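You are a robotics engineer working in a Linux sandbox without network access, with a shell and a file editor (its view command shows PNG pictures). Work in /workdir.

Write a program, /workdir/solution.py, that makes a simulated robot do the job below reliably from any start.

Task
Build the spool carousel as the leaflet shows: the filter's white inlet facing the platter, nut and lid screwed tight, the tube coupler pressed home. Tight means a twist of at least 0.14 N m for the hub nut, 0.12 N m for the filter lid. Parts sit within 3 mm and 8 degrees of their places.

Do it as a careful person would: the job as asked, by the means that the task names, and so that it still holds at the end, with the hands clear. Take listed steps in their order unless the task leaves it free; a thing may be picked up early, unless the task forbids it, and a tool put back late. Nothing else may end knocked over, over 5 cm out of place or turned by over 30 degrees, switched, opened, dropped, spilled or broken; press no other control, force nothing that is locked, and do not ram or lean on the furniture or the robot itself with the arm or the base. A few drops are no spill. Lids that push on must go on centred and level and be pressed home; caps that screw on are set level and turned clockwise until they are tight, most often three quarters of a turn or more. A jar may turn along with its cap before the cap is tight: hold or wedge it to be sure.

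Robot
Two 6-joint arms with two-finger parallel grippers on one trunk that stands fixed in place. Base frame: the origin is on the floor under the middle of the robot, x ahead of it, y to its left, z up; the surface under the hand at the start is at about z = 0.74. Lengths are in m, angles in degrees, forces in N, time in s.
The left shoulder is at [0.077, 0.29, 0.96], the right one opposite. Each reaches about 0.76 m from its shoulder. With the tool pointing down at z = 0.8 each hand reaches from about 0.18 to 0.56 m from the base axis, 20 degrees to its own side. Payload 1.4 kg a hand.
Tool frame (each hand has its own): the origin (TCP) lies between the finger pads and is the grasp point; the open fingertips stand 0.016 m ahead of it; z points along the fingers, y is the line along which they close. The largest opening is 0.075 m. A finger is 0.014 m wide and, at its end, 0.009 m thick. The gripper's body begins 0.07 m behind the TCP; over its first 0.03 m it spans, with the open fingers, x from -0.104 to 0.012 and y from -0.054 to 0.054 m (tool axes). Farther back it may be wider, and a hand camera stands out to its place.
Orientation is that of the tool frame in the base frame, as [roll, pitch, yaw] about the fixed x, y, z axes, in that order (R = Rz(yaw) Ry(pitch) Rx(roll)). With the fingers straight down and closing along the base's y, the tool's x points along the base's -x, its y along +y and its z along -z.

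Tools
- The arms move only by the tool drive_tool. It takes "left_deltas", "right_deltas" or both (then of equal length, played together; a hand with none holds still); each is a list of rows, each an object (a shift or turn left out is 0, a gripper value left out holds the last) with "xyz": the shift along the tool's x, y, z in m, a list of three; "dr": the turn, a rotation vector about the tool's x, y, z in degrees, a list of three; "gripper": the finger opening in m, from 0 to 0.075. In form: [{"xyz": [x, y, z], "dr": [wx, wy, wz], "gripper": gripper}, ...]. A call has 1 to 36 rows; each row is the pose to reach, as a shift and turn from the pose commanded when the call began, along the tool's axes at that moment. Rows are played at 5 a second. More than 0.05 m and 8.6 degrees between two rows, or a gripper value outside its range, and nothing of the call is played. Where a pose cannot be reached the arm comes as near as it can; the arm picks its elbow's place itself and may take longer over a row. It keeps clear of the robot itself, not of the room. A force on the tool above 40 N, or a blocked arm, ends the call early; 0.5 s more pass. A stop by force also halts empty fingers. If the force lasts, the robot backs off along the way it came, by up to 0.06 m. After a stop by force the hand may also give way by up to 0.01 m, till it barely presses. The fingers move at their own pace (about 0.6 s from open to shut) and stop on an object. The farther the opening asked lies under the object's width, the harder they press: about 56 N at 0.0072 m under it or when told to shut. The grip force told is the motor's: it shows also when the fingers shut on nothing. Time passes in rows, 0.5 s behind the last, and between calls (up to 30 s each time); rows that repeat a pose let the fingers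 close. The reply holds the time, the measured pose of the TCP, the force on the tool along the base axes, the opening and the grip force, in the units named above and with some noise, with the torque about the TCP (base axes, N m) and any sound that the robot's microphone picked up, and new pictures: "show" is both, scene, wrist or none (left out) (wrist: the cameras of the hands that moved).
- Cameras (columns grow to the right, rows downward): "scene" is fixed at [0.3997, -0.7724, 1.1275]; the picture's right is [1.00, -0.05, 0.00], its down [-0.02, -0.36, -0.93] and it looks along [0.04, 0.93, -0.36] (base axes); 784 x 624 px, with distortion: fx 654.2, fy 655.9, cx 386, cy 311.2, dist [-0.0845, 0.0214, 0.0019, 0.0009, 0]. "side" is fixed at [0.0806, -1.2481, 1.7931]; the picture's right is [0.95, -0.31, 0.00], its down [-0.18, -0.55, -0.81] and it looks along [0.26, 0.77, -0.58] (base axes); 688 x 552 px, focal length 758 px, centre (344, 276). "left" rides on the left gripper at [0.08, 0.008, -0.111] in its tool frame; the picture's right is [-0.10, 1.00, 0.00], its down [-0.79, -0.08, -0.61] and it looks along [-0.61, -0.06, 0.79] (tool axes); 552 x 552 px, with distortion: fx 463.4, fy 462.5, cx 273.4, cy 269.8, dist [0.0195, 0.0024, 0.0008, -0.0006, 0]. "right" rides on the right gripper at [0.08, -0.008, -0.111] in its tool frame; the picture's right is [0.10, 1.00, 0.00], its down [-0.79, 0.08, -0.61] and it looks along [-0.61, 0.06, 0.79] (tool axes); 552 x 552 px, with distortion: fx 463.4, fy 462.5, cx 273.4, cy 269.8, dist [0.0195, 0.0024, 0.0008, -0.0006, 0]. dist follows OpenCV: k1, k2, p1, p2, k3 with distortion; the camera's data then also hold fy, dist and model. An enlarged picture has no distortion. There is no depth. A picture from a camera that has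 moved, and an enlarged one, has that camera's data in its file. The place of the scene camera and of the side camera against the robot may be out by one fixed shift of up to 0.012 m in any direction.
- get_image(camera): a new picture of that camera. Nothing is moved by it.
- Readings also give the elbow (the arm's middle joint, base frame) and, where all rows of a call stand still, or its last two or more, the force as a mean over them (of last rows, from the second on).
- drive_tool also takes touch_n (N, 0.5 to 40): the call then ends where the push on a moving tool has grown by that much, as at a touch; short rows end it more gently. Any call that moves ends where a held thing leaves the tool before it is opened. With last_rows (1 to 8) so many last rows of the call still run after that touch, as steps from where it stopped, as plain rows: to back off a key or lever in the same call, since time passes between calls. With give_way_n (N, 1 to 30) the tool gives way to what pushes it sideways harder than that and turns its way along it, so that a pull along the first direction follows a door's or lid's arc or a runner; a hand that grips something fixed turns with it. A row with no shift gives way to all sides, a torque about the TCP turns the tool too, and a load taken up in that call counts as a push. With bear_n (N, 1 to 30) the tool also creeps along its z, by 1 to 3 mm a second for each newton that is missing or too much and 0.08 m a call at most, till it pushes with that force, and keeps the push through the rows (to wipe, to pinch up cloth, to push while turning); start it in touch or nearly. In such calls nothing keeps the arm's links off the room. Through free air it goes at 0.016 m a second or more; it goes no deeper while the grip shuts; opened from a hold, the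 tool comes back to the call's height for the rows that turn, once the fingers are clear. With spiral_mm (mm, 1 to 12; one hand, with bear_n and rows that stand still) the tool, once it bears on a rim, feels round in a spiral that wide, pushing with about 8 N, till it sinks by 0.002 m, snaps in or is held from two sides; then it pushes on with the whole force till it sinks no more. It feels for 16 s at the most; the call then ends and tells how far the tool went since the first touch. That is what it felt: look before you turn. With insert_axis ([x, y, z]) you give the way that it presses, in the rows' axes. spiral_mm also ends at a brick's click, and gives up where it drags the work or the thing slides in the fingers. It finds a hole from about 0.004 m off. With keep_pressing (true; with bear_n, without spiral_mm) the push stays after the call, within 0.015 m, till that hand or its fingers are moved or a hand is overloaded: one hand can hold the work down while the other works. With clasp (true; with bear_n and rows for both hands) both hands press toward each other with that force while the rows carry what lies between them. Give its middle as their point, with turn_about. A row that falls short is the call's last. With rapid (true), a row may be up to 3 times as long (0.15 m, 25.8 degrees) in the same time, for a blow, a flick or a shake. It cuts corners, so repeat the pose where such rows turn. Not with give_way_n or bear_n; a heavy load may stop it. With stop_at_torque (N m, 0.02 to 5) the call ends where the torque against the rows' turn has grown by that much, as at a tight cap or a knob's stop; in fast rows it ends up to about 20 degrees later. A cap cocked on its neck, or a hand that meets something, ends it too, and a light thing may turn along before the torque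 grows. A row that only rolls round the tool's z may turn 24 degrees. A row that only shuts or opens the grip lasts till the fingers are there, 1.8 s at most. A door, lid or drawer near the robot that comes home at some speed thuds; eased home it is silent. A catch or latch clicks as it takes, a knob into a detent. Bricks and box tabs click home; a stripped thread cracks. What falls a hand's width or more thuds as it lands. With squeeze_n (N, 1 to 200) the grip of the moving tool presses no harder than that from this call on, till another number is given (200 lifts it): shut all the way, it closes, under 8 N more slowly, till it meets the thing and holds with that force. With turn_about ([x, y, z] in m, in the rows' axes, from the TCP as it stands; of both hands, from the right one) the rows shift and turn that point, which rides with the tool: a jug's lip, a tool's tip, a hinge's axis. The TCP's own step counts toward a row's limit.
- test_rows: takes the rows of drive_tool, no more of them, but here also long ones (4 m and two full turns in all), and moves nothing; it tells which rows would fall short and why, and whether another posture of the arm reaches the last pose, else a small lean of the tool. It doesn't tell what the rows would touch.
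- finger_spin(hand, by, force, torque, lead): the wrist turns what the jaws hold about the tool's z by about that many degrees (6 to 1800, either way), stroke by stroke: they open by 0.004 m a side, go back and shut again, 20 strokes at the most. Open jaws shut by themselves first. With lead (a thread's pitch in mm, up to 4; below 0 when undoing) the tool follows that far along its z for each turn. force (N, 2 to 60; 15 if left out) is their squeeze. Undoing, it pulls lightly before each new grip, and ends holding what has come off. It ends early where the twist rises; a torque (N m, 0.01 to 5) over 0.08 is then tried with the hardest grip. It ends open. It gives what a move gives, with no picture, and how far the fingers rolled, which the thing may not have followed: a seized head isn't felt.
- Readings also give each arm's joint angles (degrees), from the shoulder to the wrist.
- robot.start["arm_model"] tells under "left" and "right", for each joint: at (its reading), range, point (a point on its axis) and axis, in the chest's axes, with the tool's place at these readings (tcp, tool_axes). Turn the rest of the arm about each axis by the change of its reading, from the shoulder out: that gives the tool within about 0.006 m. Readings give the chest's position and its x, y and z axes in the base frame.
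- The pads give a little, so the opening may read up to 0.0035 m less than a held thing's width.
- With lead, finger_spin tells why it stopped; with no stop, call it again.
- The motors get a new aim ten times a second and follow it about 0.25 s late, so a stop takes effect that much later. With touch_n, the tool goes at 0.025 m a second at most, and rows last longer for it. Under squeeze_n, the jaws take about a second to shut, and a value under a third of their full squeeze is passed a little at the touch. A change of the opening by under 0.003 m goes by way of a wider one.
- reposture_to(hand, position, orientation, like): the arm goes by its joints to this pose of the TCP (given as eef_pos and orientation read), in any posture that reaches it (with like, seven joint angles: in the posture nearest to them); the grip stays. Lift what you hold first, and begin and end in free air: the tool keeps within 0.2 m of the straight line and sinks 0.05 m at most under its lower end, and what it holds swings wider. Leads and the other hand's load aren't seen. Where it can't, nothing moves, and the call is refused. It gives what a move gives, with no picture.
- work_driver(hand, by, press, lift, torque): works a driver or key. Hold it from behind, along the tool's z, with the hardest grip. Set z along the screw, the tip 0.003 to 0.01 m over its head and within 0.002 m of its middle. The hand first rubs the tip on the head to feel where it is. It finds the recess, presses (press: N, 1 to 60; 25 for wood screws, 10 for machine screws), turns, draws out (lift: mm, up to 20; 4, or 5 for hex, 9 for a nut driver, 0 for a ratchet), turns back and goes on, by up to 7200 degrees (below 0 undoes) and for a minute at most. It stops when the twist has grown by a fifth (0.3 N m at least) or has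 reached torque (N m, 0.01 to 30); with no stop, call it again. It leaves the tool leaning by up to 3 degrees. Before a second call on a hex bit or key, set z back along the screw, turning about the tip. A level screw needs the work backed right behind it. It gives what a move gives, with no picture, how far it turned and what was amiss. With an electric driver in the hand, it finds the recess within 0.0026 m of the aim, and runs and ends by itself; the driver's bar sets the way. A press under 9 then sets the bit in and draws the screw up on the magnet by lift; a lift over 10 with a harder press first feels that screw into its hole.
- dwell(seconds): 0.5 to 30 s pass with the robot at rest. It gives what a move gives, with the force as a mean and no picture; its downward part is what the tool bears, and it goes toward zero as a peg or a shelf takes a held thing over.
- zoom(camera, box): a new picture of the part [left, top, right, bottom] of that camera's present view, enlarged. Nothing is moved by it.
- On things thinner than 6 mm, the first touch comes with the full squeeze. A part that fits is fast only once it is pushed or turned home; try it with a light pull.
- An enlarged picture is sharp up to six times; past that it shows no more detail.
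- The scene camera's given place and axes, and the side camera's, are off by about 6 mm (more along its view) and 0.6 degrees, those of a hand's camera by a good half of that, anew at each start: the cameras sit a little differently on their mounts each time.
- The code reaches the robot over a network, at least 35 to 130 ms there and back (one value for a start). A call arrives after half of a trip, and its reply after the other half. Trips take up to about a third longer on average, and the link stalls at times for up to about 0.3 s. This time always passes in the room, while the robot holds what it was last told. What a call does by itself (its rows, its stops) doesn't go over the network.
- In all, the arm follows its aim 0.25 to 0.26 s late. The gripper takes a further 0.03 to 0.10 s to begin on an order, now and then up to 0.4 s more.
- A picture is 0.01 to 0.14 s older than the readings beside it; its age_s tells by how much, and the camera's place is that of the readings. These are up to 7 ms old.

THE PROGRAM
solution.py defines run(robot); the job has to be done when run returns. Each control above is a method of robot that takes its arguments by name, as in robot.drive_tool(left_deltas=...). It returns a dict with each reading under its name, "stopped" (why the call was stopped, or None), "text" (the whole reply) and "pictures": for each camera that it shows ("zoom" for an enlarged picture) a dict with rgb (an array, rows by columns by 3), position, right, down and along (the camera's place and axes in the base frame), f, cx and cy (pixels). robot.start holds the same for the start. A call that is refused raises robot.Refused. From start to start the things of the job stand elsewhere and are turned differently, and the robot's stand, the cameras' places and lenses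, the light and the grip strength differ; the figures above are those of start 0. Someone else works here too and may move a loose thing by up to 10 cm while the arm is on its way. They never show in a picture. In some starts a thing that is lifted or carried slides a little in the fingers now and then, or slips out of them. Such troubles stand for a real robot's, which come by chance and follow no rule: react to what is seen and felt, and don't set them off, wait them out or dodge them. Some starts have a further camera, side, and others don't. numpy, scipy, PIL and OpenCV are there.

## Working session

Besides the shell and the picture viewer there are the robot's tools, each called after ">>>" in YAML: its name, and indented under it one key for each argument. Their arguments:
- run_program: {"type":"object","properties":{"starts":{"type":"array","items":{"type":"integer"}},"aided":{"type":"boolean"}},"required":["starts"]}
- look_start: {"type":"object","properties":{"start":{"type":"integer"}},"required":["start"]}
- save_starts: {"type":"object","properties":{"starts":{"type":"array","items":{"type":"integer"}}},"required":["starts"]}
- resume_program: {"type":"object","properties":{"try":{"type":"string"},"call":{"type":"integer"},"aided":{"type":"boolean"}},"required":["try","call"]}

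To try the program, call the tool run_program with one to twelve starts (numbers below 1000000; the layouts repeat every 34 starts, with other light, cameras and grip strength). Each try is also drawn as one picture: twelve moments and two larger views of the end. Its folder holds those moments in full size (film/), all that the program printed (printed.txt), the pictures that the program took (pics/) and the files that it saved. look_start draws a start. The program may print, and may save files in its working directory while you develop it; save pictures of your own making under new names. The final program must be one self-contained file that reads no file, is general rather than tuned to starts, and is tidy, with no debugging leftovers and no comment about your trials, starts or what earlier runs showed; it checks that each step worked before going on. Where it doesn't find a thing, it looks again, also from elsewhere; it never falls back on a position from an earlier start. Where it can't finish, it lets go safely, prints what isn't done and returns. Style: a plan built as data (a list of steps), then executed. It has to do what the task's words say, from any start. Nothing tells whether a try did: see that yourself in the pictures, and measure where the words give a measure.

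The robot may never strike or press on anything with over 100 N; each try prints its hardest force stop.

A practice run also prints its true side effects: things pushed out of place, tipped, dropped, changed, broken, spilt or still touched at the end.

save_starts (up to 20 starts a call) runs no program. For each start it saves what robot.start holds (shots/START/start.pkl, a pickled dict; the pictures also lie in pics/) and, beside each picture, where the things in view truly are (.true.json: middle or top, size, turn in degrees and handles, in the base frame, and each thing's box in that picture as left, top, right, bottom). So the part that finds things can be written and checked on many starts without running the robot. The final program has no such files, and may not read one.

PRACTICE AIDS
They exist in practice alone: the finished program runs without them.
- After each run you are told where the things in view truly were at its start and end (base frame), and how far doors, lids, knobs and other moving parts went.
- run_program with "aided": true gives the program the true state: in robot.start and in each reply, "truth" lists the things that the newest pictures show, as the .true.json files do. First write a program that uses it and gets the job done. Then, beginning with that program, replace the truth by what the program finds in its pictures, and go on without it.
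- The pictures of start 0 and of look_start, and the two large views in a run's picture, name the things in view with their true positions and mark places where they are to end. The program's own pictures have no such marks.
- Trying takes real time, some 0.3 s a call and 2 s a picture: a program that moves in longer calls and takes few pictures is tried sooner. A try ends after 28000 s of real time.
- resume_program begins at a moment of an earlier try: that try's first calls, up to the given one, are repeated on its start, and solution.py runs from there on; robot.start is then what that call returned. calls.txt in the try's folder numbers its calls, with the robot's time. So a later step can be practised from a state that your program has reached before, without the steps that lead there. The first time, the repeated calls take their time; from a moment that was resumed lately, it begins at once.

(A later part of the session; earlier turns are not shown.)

```bash
cd /workdir && cat src/a_geometry.py src/b_solids.py
```

```text
"""Builds the spool carousel with two soft arms that are guided by their hand cameras.

The arms first calibrate themselves on the carousel's base plate and survey the table. Then the
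steps of PLAN are carried out in order: each part is found, picked up, measured in the fingers,
lined up with its place, put there and checked in a fresh picture.

Lengths are in metres and angles in radians unless a name or a docstring says otherwise.
"""
from collections import Counter
from contextlib import suppress
from dataclasses import dataclass, field
from itertools import combinations, product

import cv2
import numpy as np
from scipy.optimize import least_squares
from scipy.spatial import ConvexHull
from scipy.spatial.transform import Rotation

MM = 1e-3
DEG = np.pi / 180
TABLE = 0.74
UP = np.array([0.0, 0.0, 1.0])


class Trouble(Exception):
    """Something did not go as it should; the step may be tried again."""


# ---------------------------------------------------------------------------------------------
# Poses
# ---------------------------------------------------------------------------------------------

def rot(vector):
    """Rotation matrix of a rotation vector."""
    return cv2.Rodrigues(np.array(vector, float))[0]


def rotvec(R):
    return Rotation.from_matrix(R[:3, :3]).as_rotvec()


def pose(R=None, p=(0, 0, 0)):
    T = np.eye(4)
    if R is not None:
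        T[:3, :3] = R
    T[:3, 3] = p
    return T


def inv(T):
    return pose(T[:3, :3].T, -T[:3, :3].T @ T[:3, 3])


def apply(T, points):
    return np.asarray(points, float) @ T[:3, :3].T + T[:3, 3]


def unit(v):
    return v / (np.sqrt(np.einsum('...i,...i', v, v))[..., None] + 1e-12)


def spin(angle):
    return pose(rot(UP * angle))


def shifted(T, shift):
    return pose(T[:3, :3], T[:3, 3] + shift)


def raised(T, height):
    return shifted(T, UP * height)


def nudged(T, step):
    """T shifted by step[:3] and turned about its own origin by step[3:], both along outer axes."""
    return pose(rot(step[3:]) @ T[:3, :3], T[:3, 3] + step[:3])


def difference(T, origin):
    """The step that nudges `origin` into T."""
    return np.r_[T[:3, 3] - origin[:3, 3], rotvec(T[:3, :3] @ origin[:3, :3].T)]


def heading(T):
    return np.arctan2(T[1, 0] - T[0, 1], T[0, 0] + T[1, 1])


def bearing(vector):
    return np.arctan2(vector[1], vector[0])


def wrap(angle, period=2 * np.pi):
    return (angle + period / 2) % period - period / 2


def angle_between(a, b):
    return np.arccos(np.clip(unit(a) @ unit(b), -1, 1))


def swing(a, b):
    """The smallest rotation that turns direction a into direction b."""
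    return rot(unit(np.cross(a, b)) * angle_between(a, b))


def apart(A, B):
    """Distance between two poses, seen from above."""
    return np.linalg.norm(A[:2, 3] - B[:2, 3])


def tool_pose(point, yaw, pitch):
    """Fingers down, closing level; a positive pitch points them towards `yaw`, away from the camera."""
    return pose(rot(UP * yaw) @ rot([0, -pitch, 0]) @ np.diag([-1.0, 1.0, -1.0]), point)


# ---------------------------------------------------------------------------------------------
# Kinematics
# ---------------------------------------------------------------------------------------------

LIMITS = np.array([[-148, 173], [-88, 118], [2, 175], [-88, 88], [2, 178], [-118, 118]]) * DEG


class Chain:
    """The six joints of one arm; `side` is 1 for the left arm and -1 for the right one.

    `stand` and `hand` are the steps by which the shoulder and the hand sit off their nominal places.
    """

    def __init__(self, side, stand=(0.0,) * 6, hand=(0.0,) * 6):
        self.side = side
        self.shoulder = np.array([0.06, 0.3 * side, 0.96])
        self.stand = nudged(pose(p=self.shoulder), stand) @ pose(p=-self.shoulder)
        self.hand = nudged(np.eye(4), hand)
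        self.points = self.shoulder + np.array([
            [0, 0, -0.0409], [0.02, 0, 0], [0.02, 0, 0.264], [-0.04, 0, 0.509],
            [-0.0795, 0, 0.583], [-0.04, -0.0353 * side, 0.583]])
        self.axes = np.array([[0, 0, -side], [0, 1, 0], [0, 1, 0], [0, 1, 0], [-side, 0, 0], [0, 1, 0]], float)
        self.tool = pose([[1, 0, 0], [0, 0, -side], [0, side, 0]], self.shoulder + [0.004, -0.1663 * side, 0.583])

    def frames(self, q):
        """The tool's pose, and a point and the direction of each joint's axis."""
        T, points, axes = self.stand, [], []
        for point, axis, angle in zip(self.points, self.axes, q):
            points.append(apply(T, point))
            axes.append(T[:3, :3] @ axis)
            R = rot(axis * angle)
            T = T @ pose(R, point - R @ point)
        return T @ self.tool @ self.hand, np.array(points), np.array(axes)

    def forward(self, q):
        return self.frames(q)[0]

    def jacobian(self, q, point):
        _, points, axes = self.frames(q)
        return np.r_[np.cross(axes, point - points).T, axes.T]

    def gravity(self, q):
        """Rough torque of the arm's own weight on each joint."""
        T, points, axes = self.frames(q)
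        centres = np.array([points[0], (points[1] + points[2]) / 2, (points[2] + points[3]) / 2,
                            points[4], points[5], apply(T, [-0.044, 0, -0.08])])
        weights = np.outer([0, 1.4, 1.0, 0.45, 0.35, 0.7], -9.81 * UP)
        return np.array([axes[j] @ np.cross(centres[j:] - points[j], weights[j:]).sum(0) for j in range(6)])

    def inverse(self, T):
        """Joint angles for one tool pose or for an array of them; NaN where it is out of reach."""
        T = inv(self.stand) @ T @ inv(self.hand)
        R = T[..., :3, :3]
        wrist = T[..., :3, 3] - R @ [0.044, 0, 0.1663] - self.shoulder
        azimuth = np.arctan2(wrist[..., 1], wrist[..., 0])
        c, s = np.cos(azimuth)[..., None], np.sin(azimuth)[..., None]
        out, across, up = c * R[..., 0, :] + s * R[..., 1, :], c * R[..., 1, :] - s * R[..., 0, :], R[..., 2, :]
        q5 = np.arccos(np.clip(-self.side * across[..., 2], -1, 1))
        slope = np.arctan2(out[..., 2], up[..., 2])
        u = np.hypot(wrist[..., 0], wrist[..., 1]) - 0.02 - 0.074 * np.sin(slope)
        w = wrist[..., 2] - 0.074 * np.cos(slope)
        upper, fore, crank = 0.264, np.hypot(0.06, 0.245), np.arctan2(0.06, 0.245)
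        cosine = (u * u + w * w - upper ** 2 - fore ** 2) / (2 * upper * fore)
        bend = np.arccos(np.where(abs(cosine) <= 1, cosine, np.nan))
        q2 = np.arctan2(u, w) - np.arctan2(fore * np.sin(bend), upper + fore * np.cos(bend))
        x_out = np.cos(slope) * out[..., 0] - np.sin(slope) * up[..., 0]
        x_up = np.sin(slope) * out[..., 0] + np.cos(slope) * up[..., 0]
        q6 = np.arctan2(-self.side * np.sin(q5) * across[..., 0] - np.cos(q5) * x_up, x_out)
        return np.stack([-self.side * azimuth, q2, bend + crank, wrap(slope - q2 - bend - crank), q5, q6], -1)

    @staticmethod
    def room(q):
        """How far the joints are from their limits and from a straight elbow."""
        margin = np.minimum(q - LIMITS[:, 0], LIMITS[:, 1] - q).min(-1)
        return np.nan_to_num(np.minimum(margin, q[..., 2] - 24 * DEG), nan=-1.0)


# ---------------------------------------------------------------------------------------------
# Solids. They are given in mm. Each tells its edges as seen from an eye (points, directions and
# weights), a sample of its surface, and which rays it blocks.
# ---------------------------------------------------------------------------------------------

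def seen_edges(points, tangents, normals_a, normals_b, eye):
    """Keeps the edges that face the eye; outlines count in full, creases the less the flatter."""
    front_a, front_b = (((eye - points) * n).sum(1) > 0 for n in (normals_a, normals_b))
    crease = np.where((normals_a * normals_b).sum(1) < 0.4, 0.4, 0.0)
    weights = np.where(front_a != front_b, 1.0, crease * front_a)
    keep = weights > 0
    return points[keep], tangents[keep], weights[keep]


def polar(radius, angle, height):
    return np.stack(np.broadcast_arrays(radius * np.cos(angle), radius * np.sin(angle), height), -1)


class Turned:
    """A body of revolution. Its (radius, height) profile runs out along the bottom and back on top."""

    GRID, STATIONS = 0.1 * MM, np.linspace(0.02, 0.98, 24)

    def __init__(self, colour, profile, frame=None, lobes=(0, 0.0)):
        self.colour, self.frame = colour, np.eye(4) if frame is None else frame
        self.profile = np.array(profile, float) * MM
        self.lobes, self.notch = lobes[0], lobes[1] * MM
        self.steps = np.roll(self.profile, -1, 0) - self.profile
        self.normals = unit(self.steps[:, ::-1] * [1, -1])
        self.radius, self.low, self.high = self.profile[:, 0].max(), self.profile[:, 1].min(), self.profile[:, 1].max()
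        cells = np.round((self.profile - [0, self.low]) / self.GRID).astype(np.int32)
        section = cv2.fillPoly(np.zeros(cells.max(0)[::-1] + 3, np.uint8), [cells + [0, 1]], 1)
        self.section = cv2.erode(section, np.ones((3, 3), np.uint8)) > 0
        self.rims = [np.vstack(c) for c in zip(*(self.rim(i) for i, p in enumerate(self.profile) if p[0] > 0))]

    def cut(self, radius, angle):
        """How deep the notches between the lobes go."""
        return (radius > self.radius - 2 * MM) * self.notch * (1 - abs(np.cos(self.lobes * angle / 2)))

    def rim(self, i):
        radius, height = self.profile[i]
        count = 4 * self.lobes if self.cut(radius, 0.1) else int(np.clip(radius / MM * 4, 16, 90))
        angle = (np.arange(count) + 0.5) * 2 * np.pi / count
        points, ahead = (polar(radius - self.cut(radius, a), a, height) for a in (angle, angle + 1e-3))
        facing = np.arctan2(*(ahead - points).T[1::-1]) - np.pi / 2
        return (points, unit(ahead - points), *(polar(n[0], facing, n[1]) for n in self.normals[[i - 1, i]]))

    def edges(self, eye):
        found = [seen_edges(*self.rims, eye)]
        for start, step, normal in zip(self.profile, self.steps, self.normals):
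            if normal[0] > 0.5 and step[1] > 2.5 * MM and not self.lobes:
                touch = (start[0] + step[0] * (eye[2] - start[1]) / step[1]) / (np.hypot(*eye[:2]) + 1e-9)
                count = int(np.clip(step[1] / (1.5 * MM), 3, 16))
                radius, height = (start + np.outer((np.arange(count) + 0.5) / count, step)).T
                for side in (-1, 1) if abs(touch) < 1 else ():
                    points = polar(radius, np.arctan2(eye[1], eye[0]) + side * np.arccos(touch), height)
                    found.append((points, np.tile(unit(points[1] - points[0]), (count, 1)), np.ones(count)))
        return [np.concatenate(c) for c in zip(*found)]

    def surface(self, count, rng):
        areas = np.linalg.norm(self.steps, axis=1) * (self.profile[:, 0] + self.steps[:, 0] / 2) * 2 * np.pi
        i, angle = rng.choice(len(areas), count, p=areas / areas.sum()), rng.uniform(0, 2 * np.pi, count)
        radius, height = (self.profile[i] + self.steps[i] * rng.uniform(0.15, 0.85, (count, 1))).T
        return (polar(radius - self.cut(radius, angle), angle, height),
                polar(self.normals[i, 0], angle, self.normals[i, 1]), areas.sum())

    def corners(self):
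        return self.rims[0]

    def blocks(self, starts, eye):
        rays = unit(eye - starts) + 1e-9
        slab = np.sort(([self.low, self.high] - starts[:, 2:]) / rays[:, 2:], 1)
        flat = (rays[:, :2] ** 2).sum(1)
        middle = -(starts[:, :2] * rays[:, :2]).sum(1) / flat
        half = np.sqrt(np.maximum(middle ** 2 - ((starts[:, :2] ** 2).sum(1) - self.radius ** 2) / flat, 0))
        enter = np.maximum(np.maximum(slab[:, 0], middle - half), 0.5 * MM)
        leave = np.minimum(slab[:, 1], middle + half)
        hit = leave > enter
        along = enter[hit, None] + (leave - enter)[hit, None] * self.STATIONS
        x, y, z = starts[hit].T[..., None] + along * rays[hit].T[..., None]
        radius = np.sqrt(x * x + y * y)
        radius += self.cut(radius, np.arctan2(y, x)) if self.lobes else 0
        column = np.minimum(np.round(radius / self.GRID).astype(int), self.section.shape[1] - 1)
        hit[hit] = self.section[np.round((z - self.low) / self.GRID).astype(int) + 1, column].any(1)
        return hit


class Ball(Turned):
    """A sphere that rests on its origin."""

    def __init__(self, colour, radius):
        angle = np.linspace(0, np.pi, 13)
        super().__init__(colour, np.c_[radius * np.sin(angle).round(6), radius * (1 - np.cos(angle))])

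    def edges(self, eye):
        sight = eye - UP * self.radius
        near = self.radius / np.linalg.norm(sight)
        angle, R = np.arange(40) * 2 * np.pi / 40, swing(UP, sight)
        points = polar(np.sqrt(1 - near ** 2), angle, near) @ R.T * self.radius + UP * self.radius
        return points, polar(1.0, angle + np.pi / 2, 0.0) @ R.T, np.ones(40)


class Convex:
    """The convex hull of some points."""

    def __init__(self, colour, points, frame=None):
        self.colour, self.frame = colour, np.eye(4) if frame is None else frame
        self.points = np.array(points, float) * MM
        hull = ConvexHull(self.points)
        self.faces, self.normals = self.points[hull.simplices], hull.equations[:, :3]
        self.planes = np.unique(hull.equations.round(6), axis=0)
        found = []
        for i, k in np.ndindex(hull.neighbors.shape):
            j = hull.neighbors[i, k]
            a, b = np.delete(self.faces[i], k, 0)
            length = np.linalg.norm(b - a)
            if i < j and self.normals[i] @ self.normals[j] < 0.9999 and length > 2.5 * MM:
                count = int(np.clip(length / (2 * MM), 3, 30))
                found.append([a + np.outer((np.arange(count) + 1) / (count + 1), b - a)]
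                             + [np.tile(v, (count, 1)) for v in (unit(b - a), self.normals[i], self.normals[j])])
        self.rims = [np.vstack(c) for c in zip(*found)]

    def edges(self, eye):
        return seen_edges(*self.rims, eye)

    def surface(self, count, rng):
        a, b, c = self.faces.transpose(1, 0, 2)
        areas = np.linalg.norm(np.cross(b - a, c - a), axis=1) / 2
        i = rng.choice(len(areas), count, p=areas / areas.sum())
        return (self.faces[i] * rng.dirichlet([2, 2, 2], count)[..., None]).sum(1), self.normals[i], areas.sum()

    def corners(self):
        return self.points

    def blocks(self, starts, eye):
        rate = unit(eye - starts) @ self.planes[:, :3].T + 1e-12
        cross = -(starts @ self.planes[:, :3].T + self.planes[:, 3] + 0.1 * MM) / rate
        return np.where(rate < 0, cross, 0.5 * MM).max(1) < np.where(rate > 0, cross, np.inf).min(1)


def tube(colour, inner, outer, low, high, frame=None):
    return Turned(colour, [(inner, low), (outer, low), (outer, high), (inner, high)], frame)


def disc(colour, inner, outer, height, chamfer, lobes=(0, 0.0)):
    rim = [(outer - chamfer, 0), (outer, chamfer), (outer, height - chamfer), (outer - chamfer, height)]
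    return Turned(colour, [(inner, 0), *rim, (inner, height)], lobes=lobes)


def block(colour, xs, ys, zs, frame=None):
    return Convex(colour, [(x, y, z) for x in xs for y in ys for z in zs], frame)


def plate(colour, xs, ys, zs, chamfer):
    levels = ((zs[0], chamfer), (zs[0] + chamfer, 0), (zs[1] - chamfer, 0), (zs[1], chamfer))
    return Convex(colour, [(x - np.sign(x) * inset, y - np.sign(y) * inset, z) for x in xs for y in ys for z, inset in levels])


def prism(colour, sides, levels):
    """A regular prism; `levels` lists (half width across the flats, height)."""
    angle = (np.arange(sides) + 0.5) * 2 * np.pi / sides
    return Convex(colour, np.vstack([polar(w / np.cos(np.pi / sides), angle, float(z)) for w, z in levels]))


class Shape:
    """Several solids in one frame. `period` is the turn about z after which it looks the same (0: any)."""

    def __init__(self, solids, period=0.0):
        self.solids, self.period = solids, period
        rng = np.random.default_rng(0)
        samples = [s.surface(400, rng) for s in solids]
        self.area = sum(area for _, _, area in samples)
        kept = [(apply(s.frame, p[:n]), normals[:n] @ s.frame[:3, :3].T, np.full(n, s.colour))
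                for s, (p, normals, area) in zip(solids, samples) for n in [int(400 * area / self.area)]]
        self.dots, self.normals, self.colours = (np.concatenate(c) for c in zip(*kept))
        corners = [apply(s.frame, s.corners()) for s in solids]
        self.corners, self.inverses = np.vstack(corners), [inv(s.frame) for s in solids]
        self.centres = np.array([(c.min(0) + c.max(0)) / 2 for c in corners])
        self.sizes = np.array([np.linalg.norm(c - m, axis=1).max() + 0.1 * MM for c, m in zip(corners, self.centres)])
        self.radius, self.height = np.hypot(*self.corners.T[:2]).max(), self.corners[:, 2].max()
        self.middle, self.size = UP * self.height / 2, np.hypot(self.radius, self.height / 2)

    def blocks(self, points, eye):
        rays, centres = unit(points - eye), self.centres - eye
        near = (centres ** 2).sum(1)[:, None] - (centres @ rays.T) ** 2 < self.sizes[:, None] ** 2
        hit = np.zeros(len(points), bool)
        for i in np.flatnonzero(near.any(1)):
            test, into = near[i] & ~hit, self.inverses[i]
            hit[test] = self.solids[i].blocks(apply(into, points[test]), apply(into, eye))
        return hit

    def edges(self, eye):
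        found = []
        for solid, into in zip(self.solids, self.inverses):
            points, tangents, weights = solid.edges(apply(into, eye))
            found.append((apply(solid.frame, points), tangents @ solid.frame[:3, :3].T, weights))
        points, tangents, weights = (np.concatenate(c) for c in zip(*found))
        free = ~self.blocks(points, eye)
        return points[free], tangents[free], weights[free]

    def skin(self, eye):
        """The surface samples that the eye sees, and their colours; steel has none of its own."""
        facing = ((unit(eye - self.dots) * self.normals).sum(1) > 0.2) & (self.colours != 'steel')
        seen = facing & ~self.blocks(self.dots, eye)
        return self.dots[seen], self.colours[seen]
```

```bash
cd /workdir && cat src/c_parts.py src/d_vision.py src/f_calibration.py
```

```text
# ---------------------------------------------------------------------------------------------
# The kit. Each part has its origin in the middle of its underside; the base has it under the axle.
# ---------------------------------------------------------------------------------------------

def at(x=0.0, y=0.0, z=0.0, turn=0.0):
    """A pose given in mm and degrees."""
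    return pose(rot(UP * turn * DEG), np.array([x, y, z]) * MM)


def make_base():
    wall = [(x, side * x, z) for x, z in ((6.2, 6), (10.2, 6), (10.2, 26), (7.2, 26), (6.2, 25)) for side in (-1, 1)]
    return Shape([plate('dark', (-71.9, 139.9), (-71.9, 71.9), (1.8, 6), 0.8), tube('steel', 36, 48, 6, 6.05),
                  Turned('steel', [(0, 6), (3.87, 6), (3.87, 65.6), (2.9, 67), (0, 67)])]
                 + [Convex('orange', wall, at(120, turn=a)) for a in range(0, 360, 90)], 2 * np.pi)


def make_cage():
    solids = [tube('yellow', 4.4, 12, 0, 17.2)]
    for turn in range(0, 360, 60):
        pocket = at(turn=turn) @ at(42)
        solids += [tube('yellow', 9.95, 13.5, 0, 6.1, pocket), block('yellow', (11, 29.5), (-3, 3), (0, 4.5), at(turn=turn)),
                   block('yellow', (12.5, 29.5), (-3, 3), (0, 4.5), pocket @ at(turn=120))]
    return Shape(solids, 60 * DEG)


def make_housing():
    cup = [(0, 14.6), (15.4, 14.6), (16, 15.2), (16, 32.2), (13.45, 32.2), (13.45, 37.8), (10.55, 37.8), (10.55, 18), (0, 18)]
    inlet = [(0, 15.5), (4, 15.5), (4, 21.2), (4.9, 24.2), (0, 24.2)]
    return Shape([prism('orange', 4, [(10.2, 0), (10.2, 14.6)]), Turned('orange', cup),
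                  Turned('pale', inlet, pose(rot([0, -np.pi / 2, 0]), UP * 24.3 * MM))], 2 * np.pi)


def make_tray():
    pin = [(0, 6), (6.5, 6), (6.5, 16), (3.5, 16), (3.5, 21), (0, 21)]
    return Shape([block('pale', (-140, 140), (-50, 50), (2, 6)), block('pale', (-10, 10), (-10, 10), (6, 18), at(0, 27.5)),
                  tube('pale', 3.2, 6.8, 6, 15, at(55, 27.5))]
                 + [Turned('pale', pin, at(x, 27.5)) for x in (-115, -60)]
                 + [tube('pale', 6.5, 9.5, 6, 9, at(x, -27.3)) for x in range(-115, 116, 46)], 2 * np.pi)


def make_leaflet():
    """The leaning sheet, known by the teal disc in its lower corner."""
    sheet = pose(rot([0, -61.7 * DEG, 0]), np.array([-21.7, 0, 3.4]) * MM)
    return Shape([block('pale', (0, 297), (-85, 334), (-3, 0), sheet), block('dark', (11, 79.7), (-65.3, 34.9), (0, 0.05), sheet),
                  tube('teal', 12, 29.5, 0.05, 0.1, sheet @ at(45.8))], 2 * np.pi)


SHAPES = {
    'base': make_base(), 'cage': make_cage(), 'housing': make_housing(), 'tray': make_tray(), 'leaflet': make_leaflet(),
    'ball': Shape([Ball('steel', 9.5)]),
    'platter': Shape([disc('teal', 4.6, 65, 4, 0.8), tube('dark', 52, 60, 4, 4.3),
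                      Turned('teal', [(4.6, 4), (17, 4), (17, 25.3), (16.3, 26), (11.4, 26), (11.4, 19), (4.6, 19)])]),
    'adapter': Shape([Turned('pale', [(17.45, 0), (25.75, 0), (25.75, 11.7), (21.65, 21.8), (17.45, 21.8)])]),
    'bearing': Shape([disc('steel', 4.05, 11, 7, 0.55), tube('red', 6, 9.42, 7, 7.03)]),
    'washer': Shape([disc('yellow', 4.6, 9.95, 2, 0.45)]),
    'nut': Shape([disc('green', 4.4, 14.2, 12, 0.3, lobes=(10, 1.75))], 36 * DEG),
    'post': Shape([prism('blue', 4, [(5, 0), (6.03, 1), (6.03, 79), (5, 80)])], 90 * DEG),
    'felt': Shape([disc('pink', 0, 10, 19.2, 0.95)]),
    'lid': Shape([disc('dark', 3.2, 17.6, 12.7, 0.45, lobes=(18, 0.88))], 20 * DEG),
    'coupler': Shape([Turned('yellow', [(0, 0), (2, 0), (2.95, 1.2), (2.95, 6), (0, 6)]), prism('yellow', 6, [(6, 6), (6, 17)]),
                      tube('blue', 0, 5.03, 17, 20), tube('pale', 0, 2, 20, 46)], 60 * DEG),
}
TRAY_SEATS = {'bearing': at(-115, 27.5, 16), 'washer': at(-60, 27.5, 16), 'post': at(0, 27.5, 6)}


def lying(radius, roll=0.0):
    """The pose of a part that has fallen on its side."""
    return at(z=radius) @ pose(rot([0, np.pi / 2, 0])) @ at(turn=roll)


@dataclass(frozen=True)
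class Spot:
    """How a grey part shows from above: a disc, at some height, that is brighter (sign 1) or darker than a ring."""
    height: float
    disc: float
    ring: float
    sign: int
    least: float


@dataclass(frozen=True)
class Kind:
    """How to find and hold a part.

    cue: the colour or the Spot that gives it away; rests: the poses in which it may lie;
    width and tips: where the fingers take it, as its width and their ends' height in mm;
    sides: the yaws, in degrees, from which the hand may take it.
    """
    cue: object
    rests: tuple = (at(),)
    width: float = 0.0
    tips: float = 0.0
    sides: tuple = tuple(range(0, 360, 10))


KINDS = {
    'leaflet': Kind('teal'),
    'platter': Kind('teal', width=34, tips=10),
    'cage': Kind('yellow', width=24, tips=8),
    'post': Kind('blue', (at(z=6), lying(6)), width=12, tips=58, sides=(0, 90, 180, 270)),
    'bearing': Kind('red', (at(z=16), at()), width=22, tips=2),
    'washer': Kind('yellow', (at(z=16), at()), width=20, tips=-2.5),
    'tray': Kind('pale'),
    'housing': Kind('orange', (at(), lying(16, 90), lying(16, 0), lying(16, -90)), width=32, tips=16,
                    sides=tuple(yaw % 360 for side in (0, 180) for yaw in range(side - 40, side + 41, 10))),
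    'nut': Kind('green', width=27.5, tips=3),
    'felt': Kind('pink', (at(), lying(10)), width=20, tips=10),
    'coupler': Kind('blue', (at(), lying(6)), width=12, tips=8, sides=tuple(range(30, 360, 60))),
    'adapter': Kind(Spot(22, 13, 19.5, -1, 10), width=51.5, tips=3),
    'lid': Kind(Spot(8, 14, 27, -1, 20), width=35, tips=3),
    'ball': Kind(Spot(13, 2.5, 8, 1, 12), width=19, tips=4),
}


# ---------------------------------------------------------------------------------------------
# Pictures
# ---------------------------------------------------------------------------------------------

GREY = 170
HUES = {'red': (350, 372), 'orange': (12, 33), 'yellow': (33, 62), 'green': (85, 145),
        'teal': (150, 190), 'blue': (198, 238), 'pink': (315, 350)}


class View:
    """A picture, its lens, the camera's pose, and the (shape, pose) pairs that hide things in it."""

    def __init__(self, picture, place=None, blockers=(), white=(1, 1, 1)):
        self.rgb, self.blockers = np.asarray(picture['rgb']), list(blockers)
        self.focus = np.array([picture['f'], picture.get('fy', picture['f'])], float)
        self.centre = np.array([picture['cx'], picture['cy']], float)
        self.matrix = np.r_[np.c_[np.diag(self.focus), self.centre], [UP]]
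        self.lens = np.array(picture.get('dist', np.zeros(5)), float)
        u, _, v = np.linalg.svd(np.array([picture['right'], picture['down'], picture['along']]).T)
        self.told = pose(u @ v, picture['position'])
        self.place = self.told if place is None else place
        self.image = 22 * np.sqrt(cv2.GaussianBlur((self.rgb / np.array(white)).astype(np.float32), (0, 0), 0.6))
        self.size = np.array(self.rgb.shape[1::-1])
        self.cache = {}

    @property
    def balanced(self):
        return np.square(self.image / 22)

    @property
    def eye(self):
        return self.place[:3, 3]

    def project(self, points):
        local = (points - self.eye) @ self.place[:3, :3]
        x, y = (local[..., k] / np.maximum(local[..., 2], 1e-3) for k in (0, 1))
        k1, k2, p1, p2, k3 = self.lens
        r2 = np.minimum(x * x + y * y, 2.0)
        gain = 1 + r2 * (k1 + r2 * (k2 + r2 * k3))
        bent = [x * gain + 2 * p1 * x * y + p2 * (r2 + 2 * x * x), y * gain + p1 * (r2 + 2 * y * y) + 2 * p2 * x * y]
        return np.stack(bent, -1) * self.focus + self.centre

    def ray(self, pixel):
        x, y = cv2.undistortPoints(np.array([[pixel]], float), self.matrix, self.lens)[0, 0]
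        return self.place[:3, :3] @ [x, y, 1]

    def on_level(self, pixel, height):
        ray = self.ray(pixel)
        return self.eye + ray * (height - self.eye[2]) / min(ray[2], -1e-3)

    def pixel_size(self, point):
        return max((point - self.eye) @ self.place[:3, 2], 0.01) / self.focus[0]

    def shows(self, points, others=(), border=3):
        """Which points lie in the picture and are not hidden."""
        pixels = self.project(points)
        seen = ((pixels > border) & (pixels < self.size - 1 - border)).all(1)
        for shape, T in self.blockers + list(others):
            if seen.any():
                seen[seen] = ~shape.blocks((points[seen] - T[:3, 3]) @ T[:3, :3], (self.eye - T[:3, 3]) @ T[:3, :3])
        return seen

    def mask(self, colour):
        """The pixels of a colour; 'dark' and 'pale' are the greys below and above the table's."""
        if not self.cache:
            hue, saturation, value = cv2.split(cv2.cvtColor(self.balanced, cv2.COLOR_RGB2HSV))
            grey = (saturation < 0.36) | (value < 30)
            level = np.percentile(value[grey], 75) if grey.any() else 255
            coloured = (saturation > 0.3) & (value > 30)
            self.cache = {name: ((hue - low) % 360 < high - low) & coloured for name, (low, high) in HUES.items()}
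            self.cache.update(dark=(grey & (value < 0.62 * level)), pale=grey & (value > 0.4 * level), steel=grey,
                              table=grey & (value > 0.62 * level), vivid=(saturation > 0.5) & (value > 70))
        return self.cache[colour]

    def share(self, colour, points, others=()):
        """The share of those points that the picture shows which have some colour."""
        u, v = self.project(points[self.shows(points, others)]).round().astype(int).T
        return self.mask(colour)[v, u].sum() / (len(u) + 1)

    def sample(self, image, pixels):
        pixels = pixels.astype(np.float32)
        return cv2.remap(image, pixels[..., 0], pixels[..., 1], cv2.INTER_LINEAR, borderMode=cv2.BORDER_REPLICATE)

    def steps(self, pixels, normals, reach):
        """Offsets and strengths of the three sharpest steps along each normal."""
        along = np.arange(-reach - 1, reach + 1.01, 0.5)
        line = pixels[:, None] + normals[:, None] * along[:, None]
        aside = normals[:, None, ::-1] * [1.5, -1.5]
        profile = sum(self.sample(self.image, line + k * aside) for k in (-1, 0, 1)) / 3
        slope = np.linalg.norm(profile[:, 2:] - profile[:, :-2], axis=2) / 3 ** 0.5
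        before, here, after = slope[:, :-2], slope[:, 1:-1], slope[:, 2:]
        peaks = np.where((here > before) & (here >= after), here, 0)
        offsets = along[2:-2] + 0.25 * (before - after) / np.minimum(before - 2 * here + after, -1e-6)
        best = np.argsort(-peaks, 1)[:, :3]
        return np.take_along_axis(offsets, best, 1), np.take_along_axis(peaks, best, 1)


def outline(view, shape, T, others=()):
    """The visible edges of a shape, in its own frame."""
    points, tangents, weights = shape.edges(apply(inv(T), view.eye))
    seen = view.shows(apply(T, points), others)
    return points[seen], tangents[seen], weights[seen]


def edge_pixels(view, T, points, tangents):
    pixels = view.project(apply(T, points))
    return pixels, unit(view.project(apply(T, points + 1e-4 * tangents)) - pixels)[:, ::-1] * [1, -1]


def colour_share(view, shape, T, others=()):
    """The share of a shape's visible surface that has the right colour in the picture."""
    dots, colours = shape.skin(apply(inv(T), view.eye))
    dots = apply(T, dots)
    seen = view.shows(dots, others)
    (u, v), colours = view.project(dots[seen]).round().astype(int).T, colours[seen]
    return sum(view.mask(c)[v, u][colours == c].sum() for c in set(colours)) / (len(u) + 1)


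def slide(view, shape, T, reach, others=()):
    """Slides a shape level by up to `reach` to where its edges fit best. Gives the pose and a score."""
    points, tangents, weights = outline(view, shape, T, others)
    if len(points) < 12:
        return T, 0.0
    middle = apply(T, shape.middle)
    size = view.pixel_size(middle)
    shrink = int(max(1, round(min(max(reach / 14, 0.5 * MM), shape.radius / 8) / size)))
    span = int(np.clip(reach / size / shrink, 2, 40))
    if ('slopes', shrink) not in view.cache:
        view.mask('dark')
        small = cv2.resize(view.image, None, fx=1 / shrink, fy=1 / shrink, interpolation=cv2.INTER_AREA)
        dx, dy = (cv2.Sobel(cv2.GaussianBlur(small, (0, 0), 0.8), -1, *d) / 8 for d in ((1, 0), (0, 1)))
        turned = np.stack([(dx * dx - dy * dy).mean(2), (2 * dx * dy).mean(2)])
        view.cache['slopes', shrink] = np.pad(turned / (np.hypot(*turned) + 25), ((0, 0), (40, 42), (40, 42)))
    slopes = view.cache['slopes', shrink]
    every = 1 + len(points) // 200
    pixels, normals = edge_pixels(view, T, points[::every], tangents[::every])
    cells = ((pixels + 0.5) / shrink).astype(int) + 40 - span
    windows = np.lib.stride_tricks.sliding_window_view(slopes, (2 * span + 1,) * 2, (1, 2))[:, cells[:, 1], cells[:, 0]]
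    doubled = np.stack([normals[:, 0] ** 2 - normals[:, 1] ** 2, 2 * normals.prod(1)]) * weights[::every]
    scores = np.einsum('cn,cnij->ij', doubled, windows) / (weights[::every].sum() + 6)
    shift = (np.array(np.unravel_index(scores.argmax(), scores.shape))[::-1] - span) * shrink
    ray = view.ray(view.project(middle) + shift)
    level = ray[2] < -0.3 * np.linalg.norm(ray)
    depth = (middle[2] - view.eye[2]) / ray[2] if level else size * view.focus[0]
    return shifted(T, view.eye + ray * depth - middle), scores.max()


@dataclass
class Fit:
    """A pose found in pictures, with the information behind it and the share of its edges that were found."""
    pose: np.ndarray
    info: np.ndarray
    share: float
    seen: float


def fit_edges(views, shape, T, spread, start=2 * MM, others=(), prior=None):
    """Fits a shape's edges to pictures. `spread` is how far the pose may lie from `prior` (T if left out)."""
    prior = T if prior is None else prior
    stiffness = np.diag(1.0 / np.square(spread)) if np.ndim(spread) == 1 else np.linalg.inv(spread)
    for turn, scale in enumerate((1, 0.7, 0.5, 0.35, 0.2, 0.1, 0.05, 0, 0)):
        if turn % 3 == 0:
            outlines = [outline(view, shape, T, others) for view in views]
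        info, pull, found, seen = np.zeros((6, 6)), np.zeros(6), 0.0, 0.0
        for view, (points, tangents, weights) in zip(views, outlines):
            if len(points) < 6:
                continue
            size = view.pixel_size(apply(T, shape.middle))
            width = max(start * scale / size, 0.9, 0.2 * MM / size)
            pixels, normals = edge_pixels(view, T, points, tangents)
            offsets, strengths = view.steps(pixels, normals, np.ceil(2 * width))
            merit = np.where(strengths > 2, np.minimum(strengths, 15), 0) * np.exp(-0.5 * (offsets / width) ** 2)
            best = np.arange(len(points)), merit.argmax(1)
            miss, trust = offsets[best], np.clip((strengths[best] - 2) / 5, 0, 1)
            world = apply(T, points)
            local = apply(inv(view.place), world)
            across = np.c_[normals, -(normals * local[:, :2]).sum(1) / local[:, 2]] * view.focus[0] / local[:, 2:]
            across = across @ view.place[:3, :3].T
            J = np.c_[across, np.cross(world - T[:3, 3], across)]
            weight = weights * trust / (1 + (miss / (0.45 * width)) ** 2) ** 2 * min(1, 50 / weights.sum())
            weight = weight / (0.35 * width) ** 2
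            info += J.T @ (J * weight[:, None])
            pull += J.T @ (weight * miss)
            found += (weights * trust * (abs(miss) < 0.8 * width)).sum()
            seen += weights.sum()
        T = nudged(T, np.linalg.solve(info + stiffness, pull + stiffness @ difference(prior, T)))
    return Fit(T, info, found / (seen + 1e-9), seen)


# ---------------------------------------------------------------------------------------------
# Calibration
# ---------------------------------------------------------------------------------------------

def balance_white(arm, views):
    """Takes the bulk of the pictures, which show mostly the table, for the grey of level GREY."""
    pixels = np.vstack([v.rgb[:v.size[1] // 2:8, ::8].reshape(-1, 3) for v in views]).astype(float)
    pixels = pixels[(pixels.min(1) > 0.6 * np.median(pixels)) & (pixels.max(1) < 250)]
    level = pixels.mean(1, keepdims=True)
    arm.white = np.median(pixels / level, 0) * np.median(level) / GREY


def find_mount(arm, views):
    """Finds how the camera sits on the hand from the outline of the fingers in its pictures."""
    hand = Hand(np.mean([v.source[3] for v in views]))
    frames = [View(v.source[0], arm.told_camera) for v in views]
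    hand.radius, best = 0.02, None
    for frame in frames:
        for depth in (-0.008, -0.004, 0, 0.004, 0.008):
            guess = slide(frame, hand, pose(p=arm.told_camera[:3, 2] * depth), 0.012)[0]
            fit = fit_edges([frame], hand, guess, [0.01] * 3 + [0.4 * DEG] * 3, start=2.5 * MM)
            if best is None or fit.share > best.share:
                best = fit
        if best.share > 0.85:
            break
    fit = fit_edges(frames, hand, best.pose, [0.01] * 3 + [0.3 * DEG] * 3, 1.5 * MM, prior=np.eye(4))
    if fit.share < 0.5:
        raise Trouble(f'the {arm.name} camera does not show the fingers clearly')
    arm.mount = inv(fit.pose)


def lever(arm):
    """Turns a step about one point into the step of a point that lies at `arm` from it."""
    return np.block([[np.eye(3), np.cross(np.eye(3), arm).T], [np.zeros((3, 3)), np.eye(3)]])


def calibrate(arm, sightings, base, spread):
    """Fits an arm's errors to (view, fit) sightings of the base, which lies within `spread` of `base`.

    Gives the base's pose and by how many standard deviations each sighting misses it.
    """
    noise = np.diag([(0.3 * MM) ** 2] * 3 + [(0.08 * DEG) ** 2] * 3)
    facts = [(*view.source[1:3], inv(view.tool) @ fit.pose, np.linalg.inv(np.linalg.inv(fit.info + np.eye(6)) + noise))
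             for view, fit in sightings]
    scales, x = np.r_[arm.SPREAD.ravel(), spread], np.zeros(36)
    for tolerance in (1e3, 1e3, 30, 10, 5, 3, 3, 3):
        info, pull, misses = np.eye(36), -x, []
        arm.adjust(arm.USUAL + (x * scales)[:30].reshape(5, 6))
        found = nudged(base, (x * scales)[30:])
        for q, slack, seen, weight in facts:
            angles = q + arm.deviation(q, slack)
            tool = arm.true.forward(angles)
            miss, point = difference(found, tool @ seen), (tool @ seen)[:3, 3]
            joints = arm.true.jacobian(angles, point)
            J = np.hstack([joints, joints * arm.chain.gravity(q), -joints * slack, lever(point - arm.chain.shoulder),
                           lever(point - tool[:3, 3]) @ np.kron(np.eye(2), tool[:3, :3]), -np.eye(6)]) * scales
            misses.append(np.sqrt(miss @ weight @ miss / 6))
            weighted = J.T @ weight / (1 + (misses[-1] / tolerance) ** 2) ** 2
            info, pull = info + weighted @ J, pull + weighted @ miss
        x = x + np.linalg.solve(info, pull)
    return found, np.array(misses)
```

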